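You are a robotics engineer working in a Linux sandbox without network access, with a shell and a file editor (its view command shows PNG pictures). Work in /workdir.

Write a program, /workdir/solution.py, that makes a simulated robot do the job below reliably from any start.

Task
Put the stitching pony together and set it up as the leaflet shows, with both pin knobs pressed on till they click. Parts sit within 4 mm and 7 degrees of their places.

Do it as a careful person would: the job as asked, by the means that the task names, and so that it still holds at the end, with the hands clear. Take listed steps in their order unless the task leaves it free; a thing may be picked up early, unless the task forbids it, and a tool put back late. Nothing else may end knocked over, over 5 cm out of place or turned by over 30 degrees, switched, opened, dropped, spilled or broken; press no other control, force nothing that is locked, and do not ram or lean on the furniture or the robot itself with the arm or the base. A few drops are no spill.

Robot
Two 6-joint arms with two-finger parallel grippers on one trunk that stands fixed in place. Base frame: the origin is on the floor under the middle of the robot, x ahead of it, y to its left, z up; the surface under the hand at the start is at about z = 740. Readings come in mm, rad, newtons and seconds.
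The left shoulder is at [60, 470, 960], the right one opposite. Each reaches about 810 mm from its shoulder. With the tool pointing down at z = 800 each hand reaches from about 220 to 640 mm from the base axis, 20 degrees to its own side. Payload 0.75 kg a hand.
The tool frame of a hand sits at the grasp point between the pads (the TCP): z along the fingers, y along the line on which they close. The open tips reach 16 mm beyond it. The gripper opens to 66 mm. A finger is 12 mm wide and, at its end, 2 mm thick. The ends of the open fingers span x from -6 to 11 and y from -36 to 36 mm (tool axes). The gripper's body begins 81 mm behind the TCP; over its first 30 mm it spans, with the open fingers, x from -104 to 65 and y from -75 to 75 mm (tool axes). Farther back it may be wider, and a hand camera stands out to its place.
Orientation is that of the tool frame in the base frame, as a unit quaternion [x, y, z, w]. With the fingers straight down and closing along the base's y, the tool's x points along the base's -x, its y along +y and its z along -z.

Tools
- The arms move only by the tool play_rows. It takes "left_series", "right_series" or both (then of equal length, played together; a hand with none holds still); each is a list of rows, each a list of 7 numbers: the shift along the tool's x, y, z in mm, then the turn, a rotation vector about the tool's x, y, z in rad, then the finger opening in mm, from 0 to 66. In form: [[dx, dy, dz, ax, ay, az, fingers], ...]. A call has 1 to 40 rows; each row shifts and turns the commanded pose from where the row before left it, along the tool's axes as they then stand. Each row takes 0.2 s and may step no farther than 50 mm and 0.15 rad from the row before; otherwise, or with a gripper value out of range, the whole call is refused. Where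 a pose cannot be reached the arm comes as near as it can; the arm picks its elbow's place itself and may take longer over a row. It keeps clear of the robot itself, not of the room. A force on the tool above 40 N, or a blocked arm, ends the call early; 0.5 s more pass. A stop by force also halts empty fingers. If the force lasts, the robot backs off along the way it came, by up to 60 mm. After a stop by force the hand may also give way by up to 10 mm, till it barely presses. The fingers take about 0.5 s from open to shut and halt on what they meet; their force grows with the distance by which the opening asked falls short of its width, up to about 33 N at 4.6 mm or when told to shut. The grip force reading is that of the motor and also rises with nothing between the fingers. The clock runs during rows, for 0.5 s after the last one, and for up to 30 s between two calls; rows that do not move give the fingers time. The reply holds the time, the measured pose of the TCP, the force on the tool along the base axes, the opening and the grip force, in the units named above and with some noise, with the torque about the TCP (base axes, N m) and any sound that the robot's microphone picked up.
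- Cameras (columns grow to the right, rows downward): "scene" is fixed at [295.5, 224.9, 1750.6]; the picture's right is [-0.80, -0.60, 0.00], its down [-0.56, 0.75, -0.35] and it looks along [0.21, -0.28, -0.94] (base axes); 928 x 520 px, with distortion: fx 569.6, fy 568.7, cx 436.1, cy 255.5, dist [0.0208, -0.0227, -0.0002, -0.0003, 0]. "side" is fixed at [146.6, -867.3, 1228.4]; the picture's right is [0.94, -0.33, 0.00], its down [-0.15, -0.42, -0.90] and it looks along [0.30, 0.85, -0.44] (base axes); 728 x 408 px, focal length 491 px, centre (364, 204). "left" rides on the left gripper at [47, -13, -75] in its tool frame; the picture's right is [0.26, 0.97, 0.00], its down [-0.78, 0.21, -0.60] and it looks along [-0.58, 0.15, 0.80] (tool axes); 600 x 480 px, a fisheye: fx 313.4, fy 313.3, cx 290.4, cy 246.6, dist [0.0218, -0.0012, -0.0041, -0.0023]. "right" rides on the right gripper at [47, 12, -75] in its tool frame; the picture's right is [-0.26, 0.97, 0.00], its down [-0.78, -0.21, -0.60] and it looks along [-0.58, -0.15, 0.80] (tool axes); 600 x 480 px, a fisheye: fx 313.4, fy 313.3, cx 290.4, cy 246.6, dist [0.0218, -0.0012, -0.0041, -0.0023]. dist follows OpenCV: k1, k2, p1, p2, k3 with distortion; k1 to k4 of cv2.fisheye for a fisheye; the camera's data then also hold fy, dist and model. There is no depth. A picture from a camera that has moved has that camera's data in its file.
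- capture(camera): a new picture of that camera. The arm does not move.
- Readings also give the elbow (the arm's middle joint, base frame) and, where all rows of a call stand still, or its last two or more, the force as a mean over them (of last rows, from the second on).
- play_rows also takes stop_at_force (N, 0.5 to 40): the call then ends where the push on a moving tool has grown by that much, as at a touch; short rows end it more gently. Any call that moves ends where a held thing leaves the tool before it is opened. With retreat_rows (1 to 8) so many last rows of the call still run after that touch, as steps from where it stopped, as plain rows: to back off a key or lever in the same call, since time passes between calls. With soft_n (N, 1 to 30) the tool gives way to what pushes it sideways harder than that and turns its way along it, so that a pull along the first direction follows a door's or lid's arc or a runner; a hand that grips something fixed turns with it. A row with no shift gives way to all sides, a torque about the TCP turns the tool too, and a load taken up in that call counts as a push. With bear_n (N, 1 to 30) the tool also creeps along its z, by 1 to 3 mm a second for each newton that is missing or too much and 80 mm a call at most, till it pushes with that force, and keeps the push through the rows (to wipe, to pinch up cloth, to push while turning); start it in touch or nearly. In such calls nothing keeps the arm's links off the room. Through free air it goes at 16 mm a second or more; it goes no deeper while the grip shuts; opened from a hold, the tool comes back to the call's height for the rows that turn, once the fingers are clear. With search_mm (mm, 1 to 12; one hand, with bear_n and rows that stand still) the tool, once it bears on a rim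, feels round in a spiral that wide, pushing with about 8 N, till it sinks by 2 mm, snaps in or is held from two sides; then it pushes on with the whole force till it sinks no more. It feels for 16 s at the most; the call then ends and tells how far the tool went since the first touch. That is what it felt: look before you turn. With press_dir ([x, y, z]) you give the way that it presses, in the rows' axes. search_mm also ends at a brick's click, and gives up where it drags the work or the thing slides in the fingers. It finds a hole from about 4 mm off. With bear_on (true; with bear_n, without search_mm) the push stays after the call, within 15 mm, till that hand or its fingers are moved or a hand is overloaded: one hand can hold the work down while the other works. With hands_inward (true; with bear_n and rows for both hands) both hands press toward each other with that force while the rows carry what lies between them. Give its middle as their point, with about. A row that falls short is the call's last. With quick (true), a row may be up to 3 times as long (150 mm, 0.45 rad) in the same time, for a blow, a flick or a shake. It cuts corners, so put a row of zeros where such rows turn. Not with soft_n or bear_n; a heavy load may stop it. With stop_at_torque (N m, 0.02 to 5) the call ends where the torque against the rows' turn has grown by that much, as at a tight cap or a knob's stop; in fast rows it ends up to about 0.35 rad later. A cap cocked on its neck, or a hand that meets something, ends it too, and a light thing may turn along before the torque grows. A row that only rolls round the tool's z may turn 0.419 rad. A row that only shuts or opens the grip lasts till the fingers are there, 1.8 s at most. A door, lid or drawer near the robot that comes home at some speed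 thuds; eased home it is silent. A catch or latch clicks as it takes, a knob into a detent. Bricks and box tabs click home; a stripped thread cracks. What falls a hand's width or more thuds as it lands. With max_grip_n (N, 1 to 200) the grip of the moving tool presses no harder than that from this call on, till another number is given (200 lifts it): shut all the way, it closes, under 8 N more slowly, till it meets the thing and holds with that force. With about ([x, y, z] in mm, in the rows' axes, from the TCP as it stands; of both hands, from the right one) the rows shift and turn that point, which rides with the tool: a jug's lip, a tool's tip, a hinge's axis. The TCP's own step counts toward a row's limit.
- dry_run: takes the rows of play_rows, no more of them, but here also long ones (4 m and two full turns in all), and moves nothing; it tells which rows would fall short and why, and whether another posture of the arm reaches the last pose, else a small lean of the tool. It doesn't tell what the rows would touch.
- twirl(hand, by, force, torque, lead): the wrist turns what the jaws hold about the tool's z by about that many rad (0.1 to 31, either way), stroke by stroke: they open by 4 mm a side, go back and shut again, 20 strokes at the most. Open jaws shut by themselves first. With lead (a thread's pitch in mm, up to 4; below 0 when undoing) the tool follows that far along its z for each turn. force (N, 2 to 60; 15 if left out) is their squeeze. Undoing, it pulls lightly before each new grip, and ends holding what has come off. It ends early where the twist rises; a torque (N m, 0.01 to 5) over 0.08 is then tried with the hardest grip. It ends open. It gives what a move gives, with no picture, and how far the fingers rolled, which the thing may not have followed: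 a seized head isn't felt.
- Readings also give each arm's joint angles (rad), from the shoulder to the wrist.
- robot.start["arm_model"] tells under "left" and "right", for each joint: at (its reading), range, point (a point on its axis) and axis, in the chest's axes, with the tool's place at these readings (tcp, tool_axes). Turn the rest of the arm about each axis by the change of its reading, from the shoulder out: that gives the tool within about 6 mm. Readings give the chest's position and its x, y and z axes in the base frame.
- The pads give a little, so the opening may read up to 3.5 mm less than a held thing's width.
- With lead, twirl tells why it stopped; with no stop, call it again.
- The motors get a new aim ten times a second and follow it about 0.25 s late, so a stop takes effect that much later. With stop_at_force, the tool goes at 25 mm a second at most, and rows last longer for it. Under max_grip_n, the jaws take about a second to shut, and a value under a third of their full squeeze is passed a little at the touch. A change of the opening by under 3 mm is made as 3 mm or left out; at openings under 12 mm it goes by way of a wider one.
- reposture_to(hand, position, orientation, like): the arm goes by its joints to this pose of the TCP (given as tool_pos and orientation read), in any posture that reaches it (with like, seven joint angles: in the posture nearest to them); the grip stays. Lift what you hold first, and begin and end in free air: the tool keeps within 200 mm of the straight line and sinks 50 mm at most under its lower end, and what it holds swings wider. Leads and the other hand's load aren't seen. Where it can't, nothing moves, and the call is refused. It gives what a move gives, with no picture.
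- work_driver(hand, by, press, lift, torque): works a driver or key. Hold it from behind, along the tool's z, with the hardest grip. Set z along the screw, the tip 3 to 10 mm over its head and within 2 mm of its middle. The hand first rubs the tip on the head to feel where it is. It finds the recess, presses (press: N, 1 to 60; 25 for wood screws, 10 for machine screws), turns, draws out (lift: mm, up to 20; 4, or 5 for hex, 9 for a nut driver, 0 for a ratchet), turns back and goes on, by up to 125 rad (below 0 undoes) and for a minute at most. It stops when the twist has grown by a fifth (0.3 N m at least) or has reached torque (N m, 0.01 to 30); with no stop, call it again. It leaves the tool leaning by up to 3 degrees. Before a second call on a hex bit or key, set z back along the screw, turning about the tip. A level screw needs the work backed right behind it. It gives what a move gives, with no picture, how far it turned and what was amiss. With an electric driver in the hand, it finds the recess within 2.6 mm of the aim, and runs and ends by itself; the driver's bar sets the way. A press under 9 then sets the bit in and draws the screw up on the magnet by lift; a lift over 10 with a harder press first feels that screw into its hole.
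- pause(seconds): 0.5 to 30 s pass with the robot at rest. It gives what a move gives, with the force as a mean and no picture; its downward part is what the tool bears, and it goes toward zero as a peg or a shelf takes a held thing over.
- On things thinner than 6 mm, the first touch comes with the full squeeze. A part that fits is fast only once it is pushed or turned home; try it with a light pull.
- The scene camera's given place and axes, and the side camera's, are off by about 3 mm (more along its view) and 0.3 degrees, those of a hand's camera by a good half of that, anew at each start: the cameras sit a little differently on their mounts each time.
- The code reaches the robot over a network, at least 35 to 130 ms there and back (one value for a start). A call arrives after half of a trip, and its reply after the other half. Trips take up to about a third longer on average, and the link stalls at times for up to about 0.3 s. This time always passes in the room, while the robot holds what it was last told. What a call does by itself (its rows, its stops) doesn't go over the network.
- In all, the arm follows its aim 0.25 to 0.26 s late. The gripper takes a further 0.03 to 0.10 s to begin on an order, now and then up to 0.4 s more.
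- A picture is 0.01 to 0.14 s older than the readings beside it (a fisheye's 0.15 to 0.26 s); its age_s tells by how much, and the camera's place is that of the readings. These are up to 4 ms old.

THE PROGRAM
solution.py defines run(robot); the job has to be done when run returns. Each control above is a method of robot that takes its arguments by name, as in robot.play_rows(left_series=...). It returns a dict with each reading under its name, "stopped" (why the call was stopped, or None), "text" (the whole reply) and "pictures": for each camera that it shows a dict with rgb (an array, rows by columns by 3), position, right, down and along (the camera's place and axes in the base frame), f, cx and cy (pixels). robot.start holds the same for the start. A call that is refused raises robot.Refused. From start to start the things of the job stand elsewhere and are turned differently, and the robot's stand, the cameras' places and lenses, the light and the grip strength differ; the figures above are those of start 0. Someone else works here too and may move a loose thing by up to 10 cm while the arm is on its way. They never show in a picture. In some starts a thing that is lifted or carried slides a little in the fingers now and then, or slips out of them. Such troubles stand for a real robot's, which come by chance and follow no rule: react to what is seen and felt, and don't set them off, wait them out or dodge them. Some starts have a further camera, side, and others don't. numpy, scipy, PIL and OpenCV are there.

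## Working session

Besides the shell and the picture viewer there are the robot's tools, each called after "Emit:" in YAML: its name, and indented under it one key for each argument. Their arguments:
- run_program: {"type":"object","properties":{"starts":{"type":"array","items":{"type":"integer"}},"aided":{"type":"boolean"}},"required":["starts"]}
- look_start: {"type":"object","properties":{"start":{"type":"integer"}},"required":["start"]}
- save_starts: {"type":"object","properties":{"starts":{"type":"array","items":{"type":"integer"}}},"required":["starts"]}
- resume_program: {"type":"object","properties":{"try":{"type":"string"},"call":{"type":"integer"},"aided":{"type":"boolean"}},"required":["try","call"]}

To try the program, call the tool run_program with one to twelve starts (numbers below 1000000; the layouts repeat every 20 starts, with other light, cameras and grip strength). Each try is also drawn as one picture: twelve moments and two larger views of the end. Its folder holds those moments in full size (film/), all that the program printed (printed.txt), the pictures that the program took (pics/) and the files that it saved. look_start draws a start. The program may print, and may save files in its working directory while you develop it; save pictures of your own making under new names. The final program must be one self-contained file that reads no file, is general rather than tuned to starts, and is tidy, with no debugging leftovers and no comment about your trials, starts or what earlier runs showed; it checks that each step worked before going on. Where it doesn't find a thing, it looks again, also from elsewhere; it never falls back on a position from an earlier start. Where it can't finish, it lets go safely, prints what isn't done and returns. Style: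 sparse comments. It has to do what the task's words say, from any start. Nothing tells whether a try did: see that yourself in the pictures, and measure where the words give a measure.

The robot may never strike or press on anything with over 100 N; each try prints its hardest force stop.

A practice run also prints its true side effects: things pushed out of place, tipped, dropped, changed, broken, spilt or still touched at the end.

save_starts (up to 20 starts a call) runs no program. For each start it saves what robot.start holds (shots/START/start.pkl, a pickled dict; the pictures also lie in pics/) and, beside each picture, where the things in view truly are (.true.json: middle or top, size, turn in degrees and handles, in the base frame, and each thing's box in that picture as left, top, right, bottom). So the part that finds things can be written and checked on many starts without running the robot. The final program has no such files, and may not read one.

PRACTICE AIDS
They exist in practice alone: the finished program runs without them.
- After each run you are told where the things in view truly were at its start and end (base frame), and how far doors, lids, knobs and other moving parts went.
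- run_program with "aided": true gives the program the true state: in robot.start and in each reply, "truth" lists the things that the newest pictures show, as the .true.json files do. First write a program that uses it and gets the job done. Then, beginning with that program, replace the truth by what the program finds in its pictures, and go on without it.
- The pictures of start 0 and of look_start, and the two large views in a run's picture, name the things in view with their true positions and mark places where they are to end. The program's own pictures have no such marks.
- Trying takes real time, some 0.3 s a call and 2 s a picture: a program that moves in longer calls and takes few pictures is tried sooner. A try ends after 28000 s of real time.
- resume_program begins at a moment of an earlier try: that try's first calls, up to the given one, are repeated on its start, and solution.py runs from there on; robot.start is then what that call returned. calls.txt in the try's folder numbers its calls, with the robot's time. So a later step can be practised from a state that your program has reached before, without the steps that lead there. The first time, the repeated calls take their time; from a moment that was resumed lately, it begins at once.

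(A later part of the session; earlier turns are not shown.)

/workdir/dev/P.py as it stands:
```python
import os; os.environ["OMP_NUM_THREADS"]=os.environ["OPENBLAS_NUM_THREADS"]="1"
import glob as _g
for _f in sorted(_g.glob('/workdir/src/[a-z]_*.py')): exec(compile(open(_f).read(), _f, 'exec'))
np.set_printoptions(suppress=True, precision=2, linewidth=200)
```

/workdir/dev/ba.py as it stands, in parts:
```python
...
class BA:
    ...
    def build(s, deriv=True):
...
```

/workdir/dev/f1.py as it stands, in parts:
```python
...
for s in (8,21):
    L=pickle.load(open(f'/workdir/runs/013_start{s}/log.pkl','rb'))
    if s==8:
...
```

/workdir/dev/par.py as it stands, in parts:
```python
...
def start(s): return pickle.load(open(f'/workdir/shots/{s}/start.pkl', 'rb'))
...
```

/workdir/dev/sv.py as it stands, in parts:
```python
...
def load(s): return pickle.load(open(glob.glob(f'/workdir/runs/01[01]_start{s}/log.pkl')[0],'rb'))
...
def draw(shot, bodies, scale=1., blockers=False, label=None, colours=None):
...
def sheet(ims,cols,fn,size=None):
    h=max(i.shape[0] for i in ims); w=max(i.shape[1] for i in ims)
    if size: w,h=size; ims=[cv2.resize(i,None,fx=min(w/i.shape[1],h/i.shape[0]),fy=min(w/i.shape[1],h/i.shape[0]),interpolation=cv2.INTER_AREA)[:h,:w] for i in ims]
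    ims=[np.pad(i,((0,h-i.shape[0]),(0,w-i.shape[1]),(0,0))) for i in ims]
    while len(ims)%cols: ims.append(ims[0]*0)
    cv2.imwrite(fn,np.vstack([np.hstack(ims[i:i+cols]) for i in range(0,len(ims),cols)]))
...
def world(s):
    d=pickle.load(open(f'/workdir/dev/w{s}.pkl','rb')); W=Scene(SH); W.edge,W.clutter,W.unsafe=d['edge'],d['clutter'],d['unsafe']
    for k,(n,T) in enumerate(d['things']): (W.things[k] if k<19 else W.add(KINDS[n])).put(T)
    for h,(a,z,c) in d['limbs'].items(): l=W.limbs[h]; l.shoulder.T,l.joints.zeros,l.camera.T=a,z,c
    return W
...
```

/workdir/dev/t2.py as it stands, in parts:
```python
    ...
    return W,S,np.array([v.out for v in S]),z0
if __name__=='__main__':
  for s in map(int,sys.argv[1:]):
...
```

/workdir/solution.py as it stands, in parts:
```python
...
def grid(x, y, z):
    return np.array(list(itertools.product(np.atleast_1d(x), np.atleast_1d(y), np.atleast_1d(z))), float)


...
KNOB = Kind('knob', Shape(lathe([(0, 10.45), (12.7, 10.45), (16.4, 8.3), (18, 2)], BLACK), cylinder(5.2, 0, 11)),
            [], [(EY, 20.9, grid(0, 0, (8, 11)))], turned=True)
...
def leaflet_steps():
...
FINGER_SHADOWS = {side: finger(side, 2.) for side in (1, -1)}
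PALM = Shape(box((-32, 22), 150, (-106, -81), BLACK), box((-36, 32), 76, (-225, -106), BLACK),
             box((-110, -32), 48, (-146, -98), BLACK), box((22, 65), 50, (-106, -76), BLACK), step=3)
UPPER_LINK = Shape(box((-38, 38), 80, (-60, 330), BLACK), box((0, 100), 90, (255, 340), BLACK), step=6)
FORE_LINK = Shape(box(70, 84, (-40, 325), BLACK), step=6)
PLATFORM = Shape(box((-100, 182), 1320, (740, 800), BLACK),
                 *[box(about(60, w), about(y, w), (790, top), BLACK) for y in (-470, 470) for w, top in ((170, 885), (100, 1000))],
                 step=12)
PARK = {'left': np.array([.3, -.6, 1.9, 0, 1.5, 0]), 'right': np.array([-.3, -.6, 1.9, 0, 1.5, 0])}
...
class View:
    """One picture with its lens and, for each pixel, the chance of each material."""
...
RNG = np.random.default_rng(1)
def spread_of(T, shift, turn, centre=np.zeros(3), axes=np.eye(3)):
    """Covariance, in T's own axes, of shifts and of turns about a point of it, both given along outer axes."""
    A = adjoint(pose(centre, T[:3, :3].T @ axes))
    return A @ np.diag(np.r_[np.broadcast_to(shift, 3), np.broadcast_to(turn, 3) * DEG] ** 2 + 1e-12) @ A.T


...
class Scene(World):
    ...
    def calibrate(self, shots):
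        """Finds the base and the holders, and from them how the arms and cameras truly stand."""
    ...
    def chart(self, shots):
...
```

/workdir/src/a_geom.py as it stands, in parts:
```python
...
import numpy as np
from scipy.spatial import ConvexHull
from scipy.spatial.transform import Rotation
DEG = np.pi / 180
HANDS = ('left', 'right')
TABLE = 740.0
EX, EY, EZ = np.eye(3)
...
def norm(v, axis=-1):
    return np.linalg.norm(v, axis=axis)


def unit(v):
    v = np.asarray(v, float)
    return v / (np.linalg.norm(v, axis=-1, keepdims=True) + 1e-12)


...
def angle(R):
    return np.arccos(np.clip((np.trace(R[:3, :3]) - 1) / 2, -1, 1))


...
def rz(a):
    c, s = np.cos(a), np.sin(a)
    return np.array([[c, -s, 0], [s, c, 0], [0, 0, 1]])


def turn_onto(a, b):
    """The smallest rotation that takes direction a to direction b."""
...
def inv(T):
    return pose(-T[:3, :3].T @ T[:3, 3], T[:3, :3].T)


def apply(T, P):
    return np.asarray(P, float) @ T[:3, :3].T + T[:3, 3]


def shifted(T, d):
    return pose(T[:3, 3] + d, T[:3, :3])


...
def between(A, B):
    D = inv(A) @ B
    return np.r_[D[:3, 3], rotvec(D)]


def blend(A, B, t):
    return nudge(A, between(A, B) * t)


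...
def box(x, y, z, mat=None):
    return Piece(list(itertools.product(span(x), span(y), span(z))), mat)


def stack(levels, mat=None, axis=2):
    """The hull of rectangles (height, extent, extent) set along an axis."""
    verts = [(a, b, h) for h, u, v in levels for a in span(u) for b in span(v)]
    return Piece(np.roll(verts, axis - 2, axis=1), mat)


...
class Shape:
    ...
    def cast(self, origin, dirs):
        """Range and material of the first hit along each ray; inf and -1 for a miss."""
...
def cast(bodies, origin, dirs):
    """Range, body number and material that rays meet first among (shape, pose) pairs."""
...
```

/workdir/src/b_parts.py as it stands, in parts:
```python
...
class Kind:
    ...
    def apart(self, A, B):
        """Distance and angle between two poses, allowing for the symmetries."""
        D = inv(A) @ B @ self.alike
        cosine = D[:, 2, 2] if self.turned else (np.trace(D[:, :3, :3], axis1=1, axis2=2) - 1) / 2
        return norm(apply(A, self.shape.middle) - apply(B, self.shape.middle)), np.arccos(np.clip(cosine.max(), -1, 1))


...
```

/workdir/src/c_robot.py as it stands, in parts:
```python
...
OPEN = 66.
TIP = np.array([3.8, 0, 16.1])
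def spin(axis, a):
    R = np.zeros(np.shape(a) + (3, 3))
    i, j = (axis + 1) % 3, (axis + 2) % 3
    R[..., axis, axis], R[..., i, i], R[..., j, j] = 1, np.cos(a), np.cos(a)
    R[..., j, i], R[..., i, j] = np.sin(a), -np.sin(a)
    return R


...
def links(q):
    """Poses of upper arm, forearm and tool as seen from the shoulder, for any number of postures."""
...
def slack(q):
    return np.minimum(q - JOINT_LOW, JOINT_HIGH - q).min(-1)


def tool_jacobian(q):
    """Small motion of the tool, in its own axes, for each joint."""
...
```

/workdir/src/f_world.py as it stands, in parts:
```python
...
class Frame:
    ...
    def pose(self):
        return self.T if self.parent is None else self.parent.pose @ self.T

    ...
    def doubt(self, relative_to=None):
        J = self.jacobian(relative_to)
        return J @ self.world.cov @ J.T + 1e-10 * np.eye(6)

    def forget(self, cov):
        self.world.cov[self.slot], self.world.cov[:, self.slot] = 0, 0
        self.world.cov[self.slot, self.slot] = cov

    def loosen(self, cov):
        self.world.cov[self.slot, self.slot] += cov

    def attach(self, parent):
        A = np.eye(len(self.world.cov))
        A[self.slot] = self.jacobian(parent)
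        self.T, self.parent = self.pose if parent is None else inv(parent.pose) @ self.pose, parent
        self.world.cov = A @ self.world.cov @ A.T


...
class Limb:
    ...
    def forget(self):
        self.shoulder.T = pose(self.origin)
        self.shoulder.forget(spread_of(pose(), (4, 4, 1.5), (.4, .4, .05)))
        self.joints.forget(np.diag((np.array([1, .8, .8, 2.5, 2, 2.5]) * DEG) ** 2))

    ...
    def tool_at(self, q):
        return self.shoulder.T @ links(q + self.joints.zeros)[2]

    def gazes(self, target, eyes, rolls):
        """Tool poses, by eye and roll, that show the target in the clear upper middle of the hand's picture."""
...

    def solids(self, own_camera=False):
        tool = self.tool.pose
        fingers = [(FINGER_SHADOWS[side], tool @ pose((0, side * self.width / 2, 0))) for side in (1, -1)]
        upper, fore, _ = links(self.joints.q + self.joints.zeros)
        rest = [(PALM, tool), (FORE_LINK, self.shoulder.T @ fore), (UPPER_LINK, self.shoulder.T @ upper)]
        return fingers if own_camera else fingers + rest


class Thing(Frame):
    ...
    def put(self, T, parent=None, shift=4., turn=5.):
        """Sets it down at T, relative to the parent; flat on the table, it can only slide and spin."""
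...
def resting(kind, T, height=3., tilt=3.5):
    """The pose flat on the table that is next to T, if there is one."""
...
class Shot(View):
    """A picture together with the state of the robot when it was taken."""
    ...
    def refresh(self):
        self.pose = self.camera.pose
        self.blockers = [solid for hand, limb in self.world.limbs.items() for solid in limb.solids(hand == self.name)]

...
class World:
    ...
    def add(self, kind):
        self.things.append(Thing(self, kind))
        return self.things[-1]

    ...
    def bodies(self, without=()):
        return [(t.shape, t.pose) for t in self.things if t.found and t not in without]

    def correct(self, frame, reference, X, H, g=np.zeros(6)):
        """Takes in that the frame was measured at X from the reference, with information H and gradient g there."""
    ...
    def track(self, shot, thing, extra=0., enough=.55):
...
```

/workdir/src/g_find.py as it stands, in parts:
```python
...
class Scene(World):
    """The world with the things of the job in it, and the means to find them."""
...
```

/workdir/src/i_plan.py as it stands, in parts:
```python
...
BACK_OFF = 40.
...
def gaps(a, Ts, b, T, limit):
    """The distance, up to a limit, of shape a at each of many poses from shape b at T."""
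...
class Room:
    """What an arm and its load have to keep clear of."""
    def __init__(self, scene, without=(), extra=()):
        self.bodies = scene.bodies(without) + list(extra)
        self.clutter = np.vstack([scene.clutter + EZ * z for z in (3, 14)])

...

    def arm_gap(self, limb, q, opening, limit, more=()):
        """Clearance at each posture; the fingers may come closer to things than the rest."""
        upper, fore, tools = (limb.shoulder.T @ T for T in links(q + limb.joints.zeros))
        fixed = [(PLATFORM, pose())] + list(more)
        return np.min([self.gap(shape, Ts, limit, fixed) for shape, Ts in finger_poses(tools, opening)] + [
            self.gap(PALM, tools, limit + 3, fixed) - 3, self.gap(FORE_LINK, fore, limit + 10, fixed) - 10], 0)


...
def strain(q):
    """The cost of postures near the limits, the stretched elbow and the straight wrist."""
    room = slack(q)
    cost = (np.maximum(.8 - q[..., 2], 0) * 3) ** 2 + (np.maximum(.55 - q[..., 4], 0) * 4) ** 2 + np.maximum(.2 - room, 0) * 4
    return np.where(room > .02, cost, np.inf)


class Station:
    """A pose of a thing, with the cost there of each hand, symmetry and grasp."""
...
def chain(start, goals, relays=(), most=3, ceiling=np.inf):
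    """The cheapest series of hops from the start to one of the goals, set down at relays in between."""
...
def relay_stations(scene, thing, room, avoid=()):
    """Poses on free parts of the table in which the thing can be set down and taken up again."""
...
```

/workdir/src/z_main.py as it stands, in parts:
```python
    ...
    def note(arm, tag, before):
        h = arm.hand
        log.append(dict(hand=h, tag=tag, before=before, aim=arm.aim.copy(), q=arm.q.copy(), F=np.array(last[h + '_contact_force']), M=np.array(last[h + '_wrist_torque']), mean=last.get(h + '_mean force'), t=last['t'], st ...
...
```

```bash
cd /workdir/dev && cat > f2.py <<'EOF'
from sv import *
np.set_printoptions(precision=1)
for s in (8,21):
    L=pickle.load(open(f'/workdir/runs/013_start{s}/log.pkl','rb'))
    for h in HANDS:
        R=[r for r in L if r['hand']==h]
        Q=np.array([r['q'] for r in R]); A=np.array([r['aim'] for r in R]); D=A-np.array([r['before'] for r in R]); tag=np.array([r['tag'] for r in R]); e=(Q-A)*1e3
        up,fo,to=links(Q); rad=lambda P: (P[:,0]*np.cos(Q[:,0])+P[:,1]*np.sin(Q[:,0]))/1e3
        hand=to[:,:3,3]-100*to[:,:3,2]; wrist=to[:,:3,3]-200*to[:,:3,2]
        el=rad(fo[:,:3,3]); g=[0*el, .55*el+.3*rad(wrist)+.35*rad(hand), .3*(rad(wrist)-el)+.35*(rad(hand)-el)]
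        Jz=np.array([(links(q)[2][:3,:3]@tool_jacobian(q)[:3])[2] for q in Q])/-1e3
        g+= [Jz[:,3],Jz[:,4],0*el]
        m=np.isin(tag,['big','mid','back'])
        print(s,h)
        for j in range(6):
            k=m&(np.abs(D[:,j])>.035); d=np.sign(D[k,j])
            X=np.c_[np.ones(k.sum()),g[j][k],-d,-d*np.abs(g[j][k])]; c=np.linalg.lstsq(X,e[k,j],rcond=None)[0]
            res=e[k,j]-X@c
            kk=np.flatnonzero(np.isin(tag,['small','tiny'])); dq=(Q[kk,j]-Q[kk-1,j])*np.sign(D[kk,j])*1e3
            print('  J',j+1,c,'res',res.std().round(1),'by tag',np.array([(-res*d)[tag[k]==t].mean() for t in ('big','mid','back')]),'g',g[j].min().round(2),g[j].max().round(2),' small',np.array([dq[tag[kk]=='small'].mean(),dq[tag[kk]=='small'].std()]),'tiny',np.array([dq[tag[kk]=='tiny'].mean(),dq[tag[kk]=='tiny'].std()]))
        kk=np.flatnonzero(np.isin(tag,['small','tiny']))
        err=np.array([between(links(Q[k-1]+D[k])[2],links(Q[k])[2])*np.repeat([1,1e3],3) for k in kk]); print('  tool err of small steps',err.std(0))
        raw=np.array([between(links(Q[k-1])[2],links(Q[k])[2])*np.repeat([1,1e3],3) for k in np.flatnonzero(tag=='wait')]); print('  wait',np.sqrt((raw**2).mean(0)))
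EOF
python3 f2.py
```

```text
8 left
  J 1 [-0.3  0.   2.6  0. ] res 1.7 by tag [ 0.4 -0.1 -0.3] g 0.0 0.0  small [1.5 1.4] tiny [0.4 0.8]
  J 2 [ 2.3 39.5  3.5 25.5] res 2.2 by tag [ 0.  -0.7  0.7] g 0.19 0.48  small [1.9 2. ] tiny [1.6 2.1]
  J 3 [-12.9 121.2  11.2 -20.6] res 3.4 by tag [ 0.2 -0.4  0.2] g 0.14 0.21  small [3.4 2.7] tiny [1.7 2.5]
  J 4 [ 0.1 45.   1.8  9.8] res 2.5 by tag [-0.5  0.7 -0.2] g -0.18 0.1  small [2.  2.7] tiny [0.6 1.1]
  J 5 [-0.3 23.3  3.9  8.7] res 3.4 by tag [-0.6 -0.5  1. ] g -0.13 0.07  small [3.2 3.1] tiny [1.8 2.8]
  J 6 [-0.6  0.   3.2  0. ] res 2.9 by tag [ 1.2 -0.7 -0.5] g 0.0 0.0  small [1.4 2. ] tiny [1.5 2.7]
  tool err of small steps [0.4 0.6 0.6 2.8 2.1 2.4]
  wait [0.2 0.3 0.4 1.  1.  0.9]
8 right
  J 1 [0.8 0.  2.  0. ] res 1.7 by tag [ 0.5  0.3 -0.8] g 0.0 0.0  small [1.3 1.4] tiny [0.6 1.2]
  J 2 [-2.9 53.   4.3 22.6] res 2.9 by tag [ 0.   0.7 -0.8] g 0.16 0.49  small [2.1 1.9] tiny [1.5 2. ]
  J 3 [  5.5   9.2  13.5 -34.4] res 3.6 by tag [-0.  -0.2  0.2] g 0.17 0.2  small [2.6 2.4] tiny [1.2 1.6]
  J 4 [-0.3 53.   4.  -4.8] res 3.5 by tag [-1.4  1.8 -0.5] g -0.14 0.16  small [3.  4.4] tiny [0.6 1.1]
  J 5 [ 3.2 34.8  3.3 -4.2] res 2.7 by tag [-1.2  0.2  1. ] g -0.09 0.11  small [2.1 2.2] tiny [1.  1.9]
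  J 6 [1.1 0.  2.4 0. ] res 5.0 by tag [ 0.2  0.9 -1.1] g 0.0 0.0  small [2.8 4.8] tiny [1.3 2.4]
  tool err of small steps [0.5 0.5 0.6 2.3 2.2 2.4]
  wait [0.3 0.4 0.4 1.8 0.9 1.5]
21 left
  J 1 [-0.7  0.   2.5  0. ] res 1.8 by tag [ 0.5 -0.2 -0.2] g 0.0 0.0  small [1.5 1.6] tiny [0.9 1.4]
  J 2 [-0.1 48.9  3.7 25. ] res 2.2 by tag [-1.2  0.5  0.7] g 0.19 0.48  small [1.8 1.8] tiny [1.7 2. ]
  J 3 [-8.4 92.7  5.  17.4] res 3.3 by tag [ 0.4 -0.2 -0.2] g 0.14 0.21  small [3.2 2.4] tiny [2.2 3.2]
  J 4 [-0.3 46.9  2.2 20.3] res 2.4 by tag [-0.1 -0.2  0.3] g -0.18 0.1  small [2.1 2.7] tiny [1.9 3.4]
  J 5 [ 0.1 19.7  2.9 13.2] res 2.7 by tag [-0.8  0.4  0.3] g -0.13 0.07  small [2.7 2.6] tiny [2.1 2.8]
  J 6 [-0.5  0.   3.5  0. ] res 3.8 by tag [-0.9 -0.2  1.1] g 0.0 0.0  small [2.8 3.6] tiny [2.4 3.4]
  tool err of small steps [0.5 0.5 0.5 2.6 2.6 2.7]
  wait [0.2 0.3 0.4 1.  1.1 0.5]
21 right
  J 1 [0.3 0.  1.4 0. ] res 1.9 by tag [ 0.2  0.4 -0.6] g 0.0 0.0  small [1.4 1.3] tiny [0.5 1.1]
  J 2 [-0.6 48.8  3.9 27.7] res 2.8 by tag [-0.1  1.4 -1.4] g 0.16 0.48  small [2.3 1.9] tiny [1.  1.3]
  J 3 [ 3.8  9.7  4.8 12.4] res 2.9 by tag [-0.4 -0.   0.4] g 0.17 0.2  small [3.2 2.2] tiny [1.4 1.6]
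  J 4 [-0.2 53.1  3.4  2.3] res 3.4 by tag [-0.3  0.7 -0.5] g -0.14 0.16  small [2.4 3.3] tiny [0.7 1.3]
  J 5 [ 3.5 32.4  3.3  3. ] res 3.6 by tag [-1.3  1.5 -0.2] g -0.09 0.11  small [2.8 2.6] tiny [1.3 1.6]
  J 6 [1.4 0.  1.7 0. ] res 5.3 by tag [-0.1  1.6 -1.5] g 0.0 0.0  small [2.1 3.5] tiny [0.7 1.6]
  tool err of small steps [0.5 0.6 0.5 2.4 1.9 2.1]
  wait [0.2 0.3 0.3 1.1 0.9 0.3]
```

```bash
cd /workdir
cat > src/h_arm.py <<'EOF'
# ---------------------------------------------------------------- moving the arms

class Trouble(Exception):
    """A step did not go as planned."""


def softness(q):
    """How far gravity draws each joint from its aim, and how far friction lets it trail."""
    _, fore, tool = links(q)
    outward = np.stack([np.cos(q[..., 0]), np.sin(q[..., 0]), 0 * q[..., 0]], -1)
    elbow, arm, hand = ((v * outward).sum(-1) for v in (fore[..., :3, 3], fore[..., :3, 2], tool[..., :3, 2]))
    shoulder_load, elbow_load = .0012 * elbow + .195 * arm + .035 * hand, .195 * arm + .035 * hand
    roll_load = .2 * np.cross(tool[..., :3, 2], fore[..., :3, 2])[..., 2]
    pitch_load = .2 * (fore[..., :3, :3] @ spin(2, q[..., 3]) @ spin(1, q[..., 4]))[..., 2, 0] * -1
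    none = 0 * elbow
    sag = np.stack([none, 48 * shoulder_load, 40 * elbow_load, 50 * roll_load, 27 * pitch_load + 1.5, none], -1)
    drag = np.stack([none + 2.2, 4 + 25 * np.abs(shoulder_load), 4 + 20 * np.abs(elbow_load), none + 3, none + 3.3, none + 2.8], -1)
    return sag / 1000, drag / 1000


class Arm:
    def __init__(self, rig, hand):
        self.rig, self.hand, self.limb = rig, hand, rig.scene.limbs[hand]
        self.sign = np.array([-1, 1, 1, -1, 1, -1]) if hand == 'left' else np.ones(6)
        self.opening, self.aim, self.held = OPEN, None, None
        self.way, self.learnt = np.zeros(6), np.zeros((2, 6))

    @property
    def q(self):
        return self.limb.joints.q

    @property
    def tool(self):
        return self.limb.tool.pose

    def read(self, reply):
        """The angle readings are coarse; the tool's position reading sharpens them."""
        q = np.delete(reply[self.hand + '_joint angles'], 2) * self.sign
        T = pose(reply[self.hand + '_tool_pos'] - self.limb.origin,
                 Rotation.from_quat(reply[self.hand + '_orientation']).as_matrix())
        weight = np.repeat([1 / .05, 1 / .0008], 3)
        A = tool_jacobian(q) * weight[:, None]
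        q = q + np.linalg.solve(A.T @ A + np.eye(6) / .0006 ** 2, A.T @ (between(links(q)[2], T) * weight))
        self.limb.read(q, reply[self.hand + '_gripper_width'])
        self.force = np.array(reply[self.hand + '_contact_force'])

    def lag(self, q, way):
        sag, drag = softness(q)
        return sag - way * drag + (1 - way) / 2 * self.learnt[0] + (1 + way) / 2 * self.learnt[1]

    def learn(self, moved, rate):
        miss = self.q - self.aim - self.lag(self.q, self.way)
        for row, side in zip(self.learnt, (self.way < -.9, self.way > .9)):
            row[:] = np.clip(row + rate * miss * (moved & side), -.01, .01)

    def synchronise(self):
        """Makes the commanded pose a known one again."""
        self.aim, self.way = self.q - self.lag(self.q, 0.), np.zeros(6)
        T = links(self.aim)[2]
        try:
            self.rig.take(self.rig.robot.reposture_to(
                hand=self.hand, position=(T[:3, 3] + self.limb.origin).tolist(),
                orientation=Rotation.from_matrix(T[:3, :3]).as_quat().tolist(),
                like=np.insert(self.aim * self.sign, 2, 0).tolist()))
        except self.rig.robot.Refused:
            pass

    def play(self, aims, still=0, **options):
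        """One row for each of the aims, or more where they lie far apart."""
        fine = [self.aim]
        for aim in aims:
            d = between(*links([fine[-1], aim])[2])
            fine += list(np.linspace(fine[-1], aim, int(max(norm(d[:3]) / 46, norm(d[3:]) / .14)) + 2)[1:])
        fine += fine[-1:] * still
        for first in range(0, len(fine) - 1, 40):
            Ts = links(fine[first:first + 41])[2]
            rows = [[*between(A, B).tolist(), float(self.opening)] for A, B in zip(Ts, Ts[1:])]
            reply = self.rig.take(self.rig.robot.play_rows(**{self.hand + '_series': rows}, **options))
            self.aim = fine[first:first + 41][-1]
            if reply['stopped']:
                self.aim = self.q.copy()
                self.synchronise()
                raise Trouble(reply['stopped'])

    def grip(self, opening, **options):
        self.opening = opening
        self.play([], 2, **options)

    def follow(self, postures, still=0):
        """Passes through the postures, aiming beyond each by what gravity and friction will take."""
        ways = []
        for step in np.diff([self.q, *postures], axis=0):
            self.way = np.clip(self.way + step / .002, -1, 1)
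            ways.append(self.way)
        self.play(postures - self.lag(np.array(postures), np.array(ways)), still)

    def travel(self, corners, pace=1., still=1):
        """Along straight lines in joint space, easing in and out."""
        corners = np.array([self.q, *corners])
        fine = np.vstack([np.linspace(a, b, 30, endpoint=False) for a, b in zip(corners, corners[1:])] + [corners[-1]])
        Ts = links(fine)[2]
        turn = np.arccos(np.clip(((Ts[1:, :3, :3] * Ts[:-1, :3, :3]).sum((1, 2)) - 1) / 2, -1, 1))
        effort = np.max([norm(np.diff(Ts[:, :3, 3], axis=0)) / 42, turn / .13, np.abs(np.diff(fine, axis=0)).max(1) / .2], 0)
        way = np.r_[0, np.cumsum(effort + 1e-9)] / pace
        count = int(np.ceil(way[-1] + 1.6))
        speed = np.minimum(np.minimum(np.arange(1, count + 1), np.arange(count, 0, -1) - .4) / 1.8, 1)
        marks = np.cumsum(speed) / speed.sum() * way[-1]
        self.follow(np.array([np.interp(marks, way, column) for column in fine.T]).T, still)
        self.learn(np.abs(corners[-1] - corners[-2]) > .03, .3)
        note('travel', self.hand, 'miss', (self.q - corners[-1]) * 1000)

    def posture(self, T):
        """The joints for a tool pose, by way of what the pictures have told about the arm as it stands."""
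        q = self.limb.posture(T @ inv(self.limb.tool.T))
        q[[3, 5]] += np.round((self.q - q)[[3, 5]] / (2 * np.pi)) * 2 * np.pi * (np.abs(self.q - q)[[3, 5]] > 6)
        return q

    def glide(self, T, stride=8., still=0):
        """Moves the tool along a straight line."""
        d = between(self.tool, T)
        count = int(max(norm(d[:3]), 150 * norm(d[3:])) / stride) + 1
        postures = np.array([self.posture(blend(self.tool, T, (k + 1) / count)) for k in range(count)])
        if slack(postures).min() < -.06 or np.abs(np.diff([self.q, *postures], axis=0)).max() > .5:
            raise Trouble('the %s arm does not reach' % self.hand)
        self.follow(postures, still)

    def miss(self, T, point):
        """How far a point of the tool is from where it would be at T."""
        return apply(self.tool, point) - apply(T, point)

    def settle(self, T, point=TIP, within=.6, axis=None, tries=6):
        """Edges the tool to T until a point of it is there; along the axis, less care is needed."""
        for k in range(tries + 1):
            miss = self.miss(T, point)
            if axis is not None:
                miss = miss - .6 * axis * (axis @ miss)
            note('  settle', k, self.miss(T, point), angle(inv(T) @ self.tool) / DEG, (self.q - self.posture(T)) * 1000)
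            if k == tries or norm(miss) < within + .06 * k and angle(inv(T) @ self.tool) < 1.2 * DEG:
                return norm(miss)
            q = self.posture(T)
            gap = q - self.q
            move = np.abs(gap) > np.where(gap * self.way > 0, .0005, [.0008, .0008, .001, .004, .002, .008])
            self.way = np.where(move, np.sign(gap), self.way)
            self.play([np.where(move, q - self.lag(q, self.way), self.aim)])
            self.learn(move, .6)


class Rig:
    """The robot, with the estimate of the scene that its readings and pictures feed."""

    def __init__(self, robot):
        self.robot, start = robot, robot.start
        chest = np.round(start['chest position'])
        self.scene = Scene({hand: chest + start['arm_model'][hand]['point'][1] for hand in HANDS})
        self.arms = {hand: Arm(self, hand) for hand in HANDS}
        self.fixed_cameras = [name for name in start['pictures'] if name not in HANDS]
        self.heard = ''
        self.take(start)

    def take(self, reply):
        for arm in self.arms.values():
            arm.read(reply)
        self.heard += reply.get('text') or ''
        return reply

    def shoot(self, name):
        return Shot(self.scene, name, self.robot.capture(camera=name)['pictures'][name])

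    def other(self, arm):
        return self.arms[HANDS[arm.hand == HANDS[0]]]
EOF
cd dev && cat > f3.py <<'EOF'
from sv import *
for s in (8,21):
    L=pickle.load(open(f'/workdir/runs/013_start{s}/log.pkl','rb'))
    Q=np.array([r['q'] for r in L]); A=np.array([r['aim'] for r in L]); D=A-np.array([r['before'] for r in L]); tag=np.array([r['tag'] for r in L])
    sag,drag=softness(Q); res=(Q-A-sag+np.sign(D)*drag)*1e3; m=np.isin(tag,['big','mid','back'])[:,None]&(np.abs(D)>.035)
    print([ (res[m[:,j],j].mean().round(1),res[m[:,j],j].std().round(1)) for j in range(6)])
EOF
python3 f3.py; python3 - <<'EOF'
import pickle
d=pickle.load(open('/workdir/shots/0/start.pkl','rb')); print([k for k in d]); print(d.get('text'))
EOF
```

```text
[(np.float64(0.3), np.float64(1.8)), (np.float64(-0.9), np.float64(2.7)), (np.float64(0.9), np.float64(3.9)), (np.float64(-0.0), np.float64(3.2)), (np.float64(0.0), np.float64(3.6)), (np.float64(0.2), np.float64(4.2))]
[(np.float64(-0.2), np.float64(2.0)), (np.float64(-0.1), np.float64(2.6)), (np.float64(-0.3), np.float64(3.6)), (np.float64(-0.2), np.float64(3.1)), (np.float64(0.4), np.float64(3.6)), (np.float64(0.4), np.float64(4.8))]
['stopped', 'text', 't', 'left_tool_pos', 'left_orientation', 'left_contact_force', 'left_wrist_torque', 'left_gripper_width', 'left_grasp_force', 'left_joint angles', 'left_elbow', 'right_tool_pos', 'right_orientation', 'right_contact_force', 'right_wrist_torque', 'right_gripper_width', 'right_grasp_force', 'right_joint angles', 'right_elbow', 'chest position', 'chest axes', 'pictures', 'arm_model']
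t: 0.0
left_tool_pos: [349.9, 35.5, 957.3]
left_orientation: [0.003, 1.0, 0.007, -0.004]
left_contact_force: [-1.0, 0.3, 0.4]
left_wrist_torque: [0.04, 0.0, -0.02]
left_gripper_width: 65.9
left_grasp_force: 0.0
left_joint angles: [0.983, 0.635, 0.0, 0.967, 0.0, 1.557, 0.977]
left_elbow: [185.2, 282.0, 1166.1]
right_tool_pos: [346.9, -232.8, 1066.3]
right_orientation: [-0.002, 1.0, -0.004, -0.005]
right_contact_force: [0.1, -0.1, -0.3]
right_wrist_torque: [-0.02, -0.02, 0.0]
right_gripper_width: 65.9
right_grasp_force: 0.0
right_joint angles: [0.691, 0.051, 0.0, 1.487, 0.0, 1.616, 0.688]
right_elbow: [118.0, -422.0, 1257.1]
chest position: [-0.1, -0.1, 959.7]
chest axes: [[1.0, 0.0004, 0.0], [-0.0004, 1.0, 0.0], [0.0, 0.0, 1.0]]
```

```bash
cd /workdir && python3 - <<'EOF'
import re
p='src/h_arm.py'; s=open(p).read()
s=s.replace('''        q = self.limb.posture(T @ inv(self.limb.tool.T))
        q[[3, 5]] += np.round((self.q - q)[[3, 5]] / (2 * np.pi)) * 2 * np.pi * (np.abs(self.q - q)[[3, 5]] > 6)
        return q
''','''        return self.limb.posture(T @ inv(self.limb.tool.T))
''')
open(p,'w').write(s)
p='src/a_geom.py'; s=open(p).read()
s=s.replace("from scipy.spatial import ConvexHull","from scipy.sparse.csgraph import dijkstra\nfrom scipy.spatial import ConvexHull")
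open(p,'w').write(s)
p='src/i_plan.py'; s=open(p).read()
s=s.replace('''            self.gap(PALM, tools, limit + 3, fixed) - 3, self.gap(FORE_LINK, fore, limit + 10, fixed) - 10], 0)
''','''            self.gap(PALM, tools, limit + 3, fixed) - 3, self.gap(FORE_LINK, fore, limit + 10, fixed) - 10] + [
            gaps(UPPER_LINK, upper, shape, T, limit + 10) - 10 for shape, T in self.extra], 0)
''').replace('''        self.bodies = scene.bodies(without) + list(extra)
''','''        self.bodies, self.extra = scene.bodies(without) + list(extra), list(extra)
''').replace('''    def arm_gap(self, limb, q, opening, limit, more=()):''','''    def arm_gap(self, limb, q, opening, limit):''').replace('''        fixed = [(PLATFORM, pose())] + list(more)
''','''        fixed = [(PLATFORM, pose())]
''')
open(p,'w').write(s)
p='src/f_world.py'; s=open(p).read()
s=s.replace('''    def solids(self, own_camera=False):
        tool = self.tool.pose
        fingers = [(FINGER_SHADOWS[side], tool @ pose((0, side * self.width / 2, 0))) for side in (1, -1)]
        upper, fore, _ = links(self.joints.q + self.joints.zeros)
''','''    def solids(self, own_camera=False, q=None):
        tool = self.tool.pose if q is None else self.tool_at(q)
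        fingers = [(FINGER_SHADOWS[side], tool @ pose((0, side * self.width / 2, 0))) for side in (1, -1)]
        upper, fore, _ = links((self.joints.q if q is None else q) + self.joints.zeros)
''')
open(p,'w').write(s)
EOF
cat > src/j_route.py <<'EOF'
def route(room, limb, a, b, opening, load=None, margin=24.):
    """The corners of a clear way from posture a to posture b, with a load (shape, pose in the tool) or none."""
    def clearance(Q):
        gap = room.arm_gap(limb, Q, opening, margin)
        return gap if load is None else np.minimum(gap, room.gap(load[0], limb.tool_at(Q) @ load[1], margin, [(PLATFORM, pose())]))

    def marks(Q):
        return (limb.tool_at(Q)[:, :3] @ np.array([[0, 0, 1e2, -1e2], [1e2, -1e2, 0, 0], [0, 0, 0, 0], [1, 1, 1, 1]])).reshape(len(Q), -1) / 2

    def clear(u, v):
        Q = np.linspace(u, v, int(norm(np.diff(marks(np.linspace(u, v, 9)), axis=0)).sum() / 14) + 3)[1:-1]
        need = np.minimum((spare + .2 * norm(marks(Q)[:, None] - marks(ends))).min(1), margin)
        return all((clearance(Q[k::3]) >= need[k::3] - 1e-6).all() for k in range(min(3, len(Q))))

    ends = np.array([a, b])
    spare = clearance(ends) - 2
    if clear(a, b):
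        return [b]
    raised = []
    for T in limb.tool_at(ends):
        inward = unit((limb.origin - T[:3, 3]) * [1, 1, 0])
        raised += [limb.posture(shifted(T, EZ * up + inward * pull - T[:3, 2] * back)) for up, pull, back in (
            (0, 0, 45), (50, 0, 0), (30, 0, 80), (120, 0, 0), (110, 80, 0), (200, 60, 0), (230, 160, 0))]
    raised = np.array(raised + [PARK[limb.hand]])
    pairs = raised[RNG.integers(len(raised), size=(2, 40))]
    mixed = pairs[0] + (pairs[1] - pairs[0]) * RNG.uniform(size=(40, 6)) + RNG.normal(size=(40, 6)) * .1
    nodes = np.vstack([raised, mixed])
    nodes = nodes[slack(nodes) > 0]
    nodes = np.vstack([ends, nodes[clearance(nodes) >= np.minimum(spare.min() + 8, margin) - 1e-6]])
    length, tested = norm((nodes[:, None] - nodes) * [3, 3, 2, 1, 1, .7]) + .25, set()
    for _ in range(120):
        before = dijkstra(length, indices=0, return_predecessors=True)[1]
        if before[1] < 0:
            break
        path = [1]
        while path[0]:
            path.insert(0, before[path[0]])
        for i, j in zip(path, path[1:]):
            if (i, j) not in tested and not clear(nodes[i], nodes[j]):
                length[i, j] = length[j, i] = 0
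                break
            tested.add((i, j))
        else:
            return list(nodes[path[1:]])
    return None


def vantages(room, limb, watched, blockers, across=None):
    """Postures, best first, from which a hand's camera sees the watched points, if it can at right angles to across."""
    target = watched.mean(0)
    spots = grid((170, 230, 310), np.arange(24) * np.pi / 12, np.array([12, 25, 40, 60]) * DEG)
    ways = (spin(2, spots[:, 1]) @ spin(1, -spots[:, 2]))[:, :, 0]
    eyes = target + ways * spots[:, :1]
    Q = limb.posture(limb.gazes(target, eyes, np.arange(12) * np.pi / 6))
    cost = .5 * strain(Q) + .15 * norm(Q - limb.joints.q) + (spots[:, :1] / 250) ** 2
    cost += 0 if across is None else 4 * (ways @ across)[:, None] ** 2
    for k in np.flatnonzero(np.isfinite(cost).any(1)):
        cost[k] += 6 * (cast(blockers, eyes[k], unit(watched - eyes[k]))[0] < norm(watched - eyes[k])).mean()
    order = np.argsort(cost, axis=None)[:np.isfinite(cost).sum()]
    for first in range(0, min(len(order), 300), 20):
        some = Q.reshape(-1, 6)[order[first:first + 20]]
        yield from some[room.arm_gap(limb, some, OPEN, 30) > 28]
EOF
cat > src/k_skills.py <<'EOF'
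# ---------------------------------------------------------------- looking, picking and placing

SURVEY = [((390, 130, 1070), (480, 0), -40), ((320, 120, 1050), (340, 40), 0), ((400, 340, 1060), (430, 300), -90),
          ((520, 230, 1070), (630, 110), 20), ((520, 430, 1040), (500, 170), -120), ((280, 340, 1020), (500, 150), -20)]
PAD = np.array([3., 0, 9])


class Worker(Rig):
    def room(self, arm, without=()):
        other = self.other(arm)
        return Room(self.scene, [arm.held, *without], other.limb.solids())

    def go(self, arm, q, room=None, pace=1.):
        load = arm.held and (arm.held.shape, arm.held.T)
        opening = arm.limb.width if arm.held else max(arm.opening, arm.limb.width)
        for margin in (24, 12, 5):
            corners = route(room or self.room(arm), arm.limb, arm.q, q, opening, load, margin)
            if corners:
                return arm.travel(corners, pace * (.7 if arm.held else 1) * (.6 if margin < 20 else 1))
        raise Trouble('no clear way for the %s arm' % arm.hand)

    def park(self, arm):
        if np.abs(arm.q - PARK[arm.hand]).max() > .1:
            self.go(arm, PARK[arm.hand])

    def survey(self):
        for arm in self.arms.values():
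            arm.synchronise()
        for arm in sorted(self.arms.values(), key=lambda arm: -arm.tool[2, 3]):
            arm.travel([arm.posture(shifted(arm.tool, EZ * max(0, 1010 - arm.tool[2, 3]))), PARK[arm.hand]])
        shots = [self.shoot(name) for name in self.fixed_cameras]
        for hand, arm in self.arms.items():
            side = np.array([1, 1 if hand == 'left' else -1, 1])
            for eye, target, heading in SURVEY:
                Ts = arm.limb.gazes(np.r_[target, TABLE] * side, eye * side, np.arange(36) * np.pi / 18)[0]
                Q = arm.limb.posture(Ts)
                arm.travel([Q[np.argmax(-Ts[:, :3, 0] @ (rz(heading * DEG)[:, 0] * side) - 10 * (slack(Q) < 0))]], still=2)
                shots.append(self.shoot(hand))
            arm.travel([PARK[hand]])
        if not self.scene.calibrate(shots):
            raise Trouble('the base was not found')
        self.scene.chart(shots)

    def look(self, name, things, slip=0.):
        """Takes a picture and follows the things in it; gives those that were seen."""
        shot, seen = self.shoot(name), []
        for thing in things:
            before = thing.pose
            fit = self.scene.track(shot, thing)
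            note('    look', name, thing.kind.name, fit and (fit.good, fit.share, int(fit.points), fit.surprise), between(before, thing.pose) * np.repeat([1, 1 / DEG], 3))
            if fit and fit.good:
                seen.append(thing)
        note(shot)
        return seen

    def watch(self, arm, watched, sweep, things):
        """Brings the other hand to where its camera sees the watched points, clear of the sweep of this arm."""
        other = self.other(arm)
        other.opening = OPEN
        solids = [solid for T in sweep for solid in arm.limb.solids(q=arm.posture(T))]
        room = Room(self.scene, (), arm.limb.solids() + solids)
        blockers = self.scene.bodies(things) + arm.limb.solids()
        sight = unit(watched.mean(0) - arm.limb.camera.pose[:3, 3])
        for q in itertools.islice(vantages(room, other.limb, watched, blockers, sight), 4):
            try:
                self.go(other, q)
                return True
            except Trouble:
                pass
        return False

    def take_hold(self, arm, thing, hop):
        """Shuts the fingers on a thing, which lines up between them."""
        arm.grip(0.)
        note('  gripped', arm.limb.width, hop.width)
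        if abs(arm.limb.width + 1.5 - hop.width) > 4.5:
            raise Trouble('missed the %s' % thing.kind.name)
        thing.attach(arm.limb.tool)
        arm.held = thing
        middle, axis = apply(hop.grasp, PAD), hop.grasp[:3, 1]
        if thing.kind.turned:
            across = thing.T[1, :3]
            thing.T = thing.T @ pose(R=rz(np.arctan2(across[1], across[0]) - np.arctan2(axis[1], axis[0])))
        thing.loosen(spread_of(thing.T, (.8, 3, .8), (4, 2, 4), middle))
        R = turn_onto(thing.T[:3, :3] @ axis, EY) @ thing.T[:3, :3]
        X = pose(apply(thing.T, middle) * [1, 0, 1] - R @ middle, R)
        H = np.linalg.inv(spread_of(X, (1e3, .3, 1e3), (1, 1e3, 1), middle))
        self.scene.correct(thing, arm.limb.tool, X, H)

    def fetch(self, thing, hop):
        arm, scene = self.arms[hop.hand], self.scene
        self.park(self.other(arm))
        arm.opening = hop.start.opening[hop.g]

        def tool(back):
            return thing.pose @ hop.grasp @ pose(-EZ * back)
        self.go(arm, arm.posture(tool(BACK_OFF)))
        if thing not in self.look(arm.hand, [thing, scene.base]):
            raise Trouble('the %s is not where it was' % thing.kind.name)
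        arm.glide(tool(22))
        self.look(arm.hand, [thing])
        arm.settle(tool(20), within=1.5, axis=arm.tool[:3, 2])
        arm.glide(tool(0))
        arm.settle(tool(0), within=1.2, tries=3)
        self.look(arm.hand, [thing])
        self.take_hold(arm, thing, hop)
        self.look(arm.hand, [thing])
        arm.glide(shifted(arm.tool, hop.start.way), 6, still=1)
        thing.loosen(spread_of(thing.T, (.8, .1, .8), (.5, 3, .5), apply(inv(thing.T), PAD)))
        self.look(arm.hand, [thing])
        note('  lifted', arm.limb.width, between(hop.grasp, inv(thing.T)) * np.repeat([1, 1 / DEG], 3))

    def let_go(self, arm, hop, parent):
        thing = arm.held
        arm.follow(np.array([arm.q]))
        arm.grip(hop.end.opening[hop.g])
        thing.attach(parent)
        arm.held = None
        thing.loosen(spread_of(thing.pose, 1.5, 2, thing.shape.middle))
        arm.glide(arm.tool @ pose(-EZ * BACK_OFF), still=1)

    def set_down(self, thing, hop):
        arm, goal = self.arms[hop.hand], hop.place @ inv(hop.grasp)
        self.go(arm, arm.posture(shifted(goal, hop.end.way) @ inv(thing.T)))
        thing.loosen(spread_of(thing.T, (.8, .1, .8), (.5, 3, .5), apply(inv(thing.T), PAD)))
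        self.look(arm.hand, [thing, self.scene.base])
        arm.glide(shifted(goal, EZ * 5) @ inv(thing.T))
        arm.glide(shifted(goal, EZ * -2.5) @ inv(thing.T), 3)
        note('  down', between(goal, thing.pose) * np.repeat([1, 1 / DEG], 3))
        self.let_go(arm, hop, None)
        thing.put(resting(thing.kind, thing.pose, 20, 20), None, 2.5, 3)
        self.look(arm.hand, [thing])

    def insert(self, thing, hop, seat):
        arm, base = self.arms[hop.hand], self.scene.base
        other, host = self.other(arm), seat.host.thing if seat.host else base
        inside = (inv(seat.host.T) if seat.host else pose()) @ seat.T
        turn = inv(hop.end.T) @ hop.place @ inv(hop.grasp)
        things = list(dict.fromkeys([base, host, thing]))

        def goal(s):
            return host.pose @ shifted(inside, inside[:3, :3] @ seat.T[:3, :3].T @ seat.out * s) @ turn

        def tool(s):
            return goal(s) @ inv(thing.T)
        self.go(arm, arm.posture(tool(seat.travel + 10)))
        thing.loosen(spread_of(thing.T, (.8, .1, .8), (.5, 3, .5), apply(inv(thing.T), PAD)))
        self.look(arm.hand, things)
        out = base.pose[:3, :3] @ seat.out
        P = apply(goal(seat.travel + 10), thing.shape.skin)
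        lead = P[P @ out < (P @ out).min() + 25]
        lead = lead[::1 + len(lead) // 16]
        point = apply(thing.T @ inv(goal(seat.travel + 10)), P[P @ out < (P @ out).min() + 1].mean(0))
        sweep = [tool(seat.travel), tool(0), tool(0) @ pose(-EZ * BACK_OFF)]
        cameras = [arm.hand] + [other.hand] * self.watch(arm, np.vstack([lead, lead - 14 * out]), sweep, things)
        for name in cameras[1:]:
            self.look(name, things)
        arm.settle(tool(seat.travel + 6), point, 1., out)
        for name in cameras:
            self.look(name, things)
        note('  doubt', np.sqrt(np.diag(thing.doubt(host))) * np.repeat([1, 1 / DEG], 3))
        arm.settle(tool(seat.travel + 2), point, .5, out)
        for s in np.r_[seat.travel - 1, seat.travel - 4, np.arange(seat.travel - 8, 0, -6), 0, -3]:
            arm.glide(tool(s), 3)
            note('  enter', s, arm.miss(tool(s), point), arm.force)
        self.heard = ''
        if thing.kind is KNOB:
            for s in range(6, 40, 4):
                arm.glide(tool(-s), 3)
                note('  press', s, arm.miss(tool(0), point), arm.force, self.heard[-200:])
                if 'click' in self.heard:
                    break
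        thing.loosen(spread_of(thing.T, (.8, .1, .8), (.5, 3, .5), apply(inv(thing.T), PAD)))
        for name in cameras:
            self.look(name, things)
        note('  before release', between(goal(0), thing.pose) * np.repeat([1, 1 / DEG], 3))
        self.let_go(arm, hop, base)
        thing.T = thing.T @ inv(turn)
        thing.forget(spread_of(thing.T, 2, 2, thing.shape.middle))
        base.loosen(spread_of(base.T, (.5, .5, 0), (0, 0, .2)))
        for name in cameras:
            self.look(name, things)
        note('  seated', thing.kind.name, between(seat.T, thing.T) * np.repeat([1, 1 / DEG], 3))
        seat.thing, thing.seated = thing, True
EOF
cat > src/z_main.py <<'EOF'
# ---------------------------------------------------------------- the job

class Job(Worker):
    def __init__(self, robot):
        super().__init__(robot)
        self.steps, self.surveyed = leaflet_steps(), False

    def plan(self, seats):
        scene, best = self.scene, None
        B = scene.base.pose
        for thing in scene.parts:
            own = [seat for seat in seats if seat.kind is thing.kind]
            if thing.found and not thing.seated and own:
                room = Room(scene, [thing])
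                start = Station(scene, thing.kind, thing.pose, room)
                goals = [Station(scene, thing.kind, B @ seat.T, room, B[:3, :3] @ seat.out, seat.travel, 3.) for seat in own]
                hops = chain(start, goals, most=1, ceiling=9) or chain(start, goals, relay_stations(scene, thing, room))
                if hops and (best is None or hops[0].cost < best[1][0].cost):
                    best = thing, hops, own[goals.index(hops[-1].end)]
        if best is None:
            raise Trouble('no way to place the %s' % seats[0].kind.name)
        return best

    def advance(self):
        """Does one more move of the job; False when nothing is left."""
        if not self.surveyed:
            self.survey()
            self.surveyed = True
            return True
        for step in self.steps:
            seats = [seat for seat in step if seat.thing is None]
            if seats:
                thing, hops, seat = self.plan(seats)
                note('PLAN', thing.kind.name, [hop.hand for hop in hops], hops[0].cost, 'grasp', hops[0].grasp[:3, 3], hops[0].grasp[:3, 2], hops[0].width)
                self.fetch(thing, hops[0])
                self.insert(thing, hops[0], seat) if len(hops) == 1 else self.set_down(thing, hops[0])
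                return True
        return False


def run(robot):
    job = Job(robot)
    while job.advance():
        pass
EOF
cat > dev/wrap.py <<'EOF'
# ---- dev wrapper
import pickle as _pk, time as _time, json as _json, os as _os, traceback as _tb
np.set_printoptions(suppress=True, precision=2, linewidth=220, floatmode='fixed')
_S = dict(calls=0, pics=0, t=0.)
def _f(x):
    if isinstance(x, (float, np.floating)): return '%.2f' % x
    if isinstance(x, np.ndarray): return '[' + ' '.join('%.1f' % v for v in x.ravel()) + ']'
    if isinstance(x, (tuple, list)): return '(' + ' '.join(map(_f, x)) + ')'
    return str(x).replace('\n', '|')
_KINDS = {k: v for k, v in globals().items() if isinstance(v, Kind)}
_FIX = {**_KINDS, **{k + '.shape': v.shape for k, v in _KINDS.items()}, 'PALM': PALM, 'UL': UPPER_LINK, 'FL': FORE_LINK, 'F1': FINGER_SHADOWS[1], 'F2': FINGER_SHADOWS[-1]}
class _P(_pk.Pickler):
    ids = {id(v): k for k, v in _FIX.items()}
    def persistent_id(self, o): return 'robot' if isinstance(o, _Robot) else self.ids.get(id(o))
class _U(_pk.Unpickler):
    def persistent_load(self, k): return _S.get('robot') if k == 'robot' else _FIX[k]
def note(*a):
    if isinstance(a[0], Shot):
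        s = a[0]; s.refresh()
        with open('shots.pkl', 'ab') as f: _P(f).dump(dict(n=s.number, call=_S['calls'], name=s.name, pose=s.pose, bodies=s.world.bodies(), blockers=s.blockers))
        return
    with open('log.txt', 'a') as f: f.write('%d/%d %s\n' % (_S['calls'], _S['pics'], ' '.join(map(_f, a))))
class _Robot:
    def __init__(self, r): self.r, self.start, self.Refused = r, r.start, r.Refused
    def __getattr__(self, name):
        def call(**k):
            _S['calls'] += 1
            out = getattr(self.r, name)(**k)
            if name == 'capture':
                _S['pics'] += 1
                p = dict(out['pictures'][k['camera']]); ok, buf = cv2.imencode('.png', p.pop('rgb'), [cv2.IMWRITE_PNG_COMPRESSION, 1])
                _os.makedirs('my', exist_ok=True); _pk.dump((p, buf), open('my/%d.pkl' % _S['pics'], 'wb'))
            else:
                _S['t'] = out.get('t', _S['t'])
                odd = [l for l in out['text'].split('\n') if not l.startswith(('t:', 'left_', 'right_', 'chest'))]
                if odd or out['stopped']: note('  TEXT', out['stopped'], odd)
            return out
        return call
_shoot = Rig.shoot
def _shoot2(self, name):
    s = _shoot(self, name); s.number = _S['pics']; return s
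Rig.shoot = _shoot2
_advance = Job.advance
def _advance2(self):
    with open('snap%d.pkl' % _S['calls'], 'wb') as f: _P(f).dump((self, {k: _S[k] for k in ('calls', 'pics')}))
    note('== advance', 'cpu', _time.process_time(), 't', _S['t'])
    if _CFG.get('seats') is not None and sum(t.seated for t in self.scene.parts) >= _CFG['seats']: return False
    return _advance(self)
Job.advance = _advance2
_run = run
def run(robot):
    global _CFG, Job
    cv2.setNumThreads(1)
    _CFG = _json.load(open('/workdir/dev/cfg.json'))
    _S['robot'] = robot = _Robot(robot)
    if _CFG.get('resume'):
        job, st = _U(open(_CFG['resume'], 'rb')).load(); _S.update(st)
        job.take(robot.start); Job = lambda r: job
    import builtins; builtins.print = lambda *a: note('PRINT', *a)
    try: _run(robot)
    except Exception: note('CRASH', _tb.format_exc()[-1500:])
    note('== end', 'cpu', _time.process_time(), 't', _S['t'])
EOF
cat > dev/build.py <<'EOF'
"""build.py [final] [key=value ...]"""
import glob,sys,json,re
def source(): return '\n\n'.join(open(f).read().rstrip('\n')+'\n' for f in sorted(glob.glob('/workdir/src/[a-z]_*.py')))
if __name__=='__main__':
    s=source()
    if 'final' in sys.argv: s=re.sub(r'(?m)^ *note\(.*\n','',s)
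    else:
        s='import os; os.environ["OMP_NUM_THREADS"]=os.environ["OPENBLAS_NUM_THREADS"]="1"\n'+s+open('/workdir/dev/wrap.py').read()
        json.dump({k:(int(v) if v.isdigit() else v) for k,v in (a.split('=') for a in sys.argv[1:])},open('/workdir/dev/cfg.json','w'))
    compile(s,'solution.py','exec'); open('/workdir/solution.py','w').write(s)
EOF
cat >> dev/P.py <<'EOF'
exec(compile(open('/workdir/dev/wrap.py').read(),'/workdir/dev/wrap.py','exec'))
import __main__ as _m
for _k,_v in list(globals().items()):
    if isinstance(_v,type): setattr(_m,_k,_v)
def snap(path): return _U(open(path,'rb')).load()[0]
def records(run):
    f=open(run+'/shots.pkl','rb'); out={}
    while True:
        try: d=_U(f).load(); out[d['n']]=d
        except EOFError: return out
def picture(run,n):
    p,buf=_pk.load(open(f'{run}/my/{n}.pkl','rb')); p['rgb']=cv2.imdecode(buf,1); return p
def note(*a):
    if not isinstance(a[0],Shot) and os.environ.get('V'): print(*map(_f,a))
EOF
cat > dev/show.py <<'EOF'
"""show.py run n[:cx,cy,half] ... -> v/a.png"""
from sv import *
import sys
run=glob.glob('/workdir/runs/'+sys.argv[1]+'*')[0]; R=records(run); ims=[]
for a in sys.argv[2:]:
    raw=a.endswith('r'); a=a.rstrip('r'); n,_,box=a.partition(':'); n=int(n); d=R.get(n); v=View('x',picture(run,n))
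    k=1. if not box else 300/int(box.split(',')[2])
    if d: v.pose,v.blockers=d['pose'],d['blockers']
    im=draw(v,d['bodies'] if d and not raw else [],k)
    if box:
        cx,cy,h=map(int,box.split(',')); x0,y0=max(int((cx-h)*k),0),max(int((cy-.8*h)*k),0); im=im[y0:y0+480,x0:x0+600].copy()
    cv2.putText(im,str(n),(5,20),0,.7,(0,255,255),2); ims.append(im)
sheet(ims,min(len(ims),3),'/workdir/v/a.png',(600,480) if len(ims)>1 else None)
EOF
python3 dev/build.py seats=3
```

```text
(no output)
```

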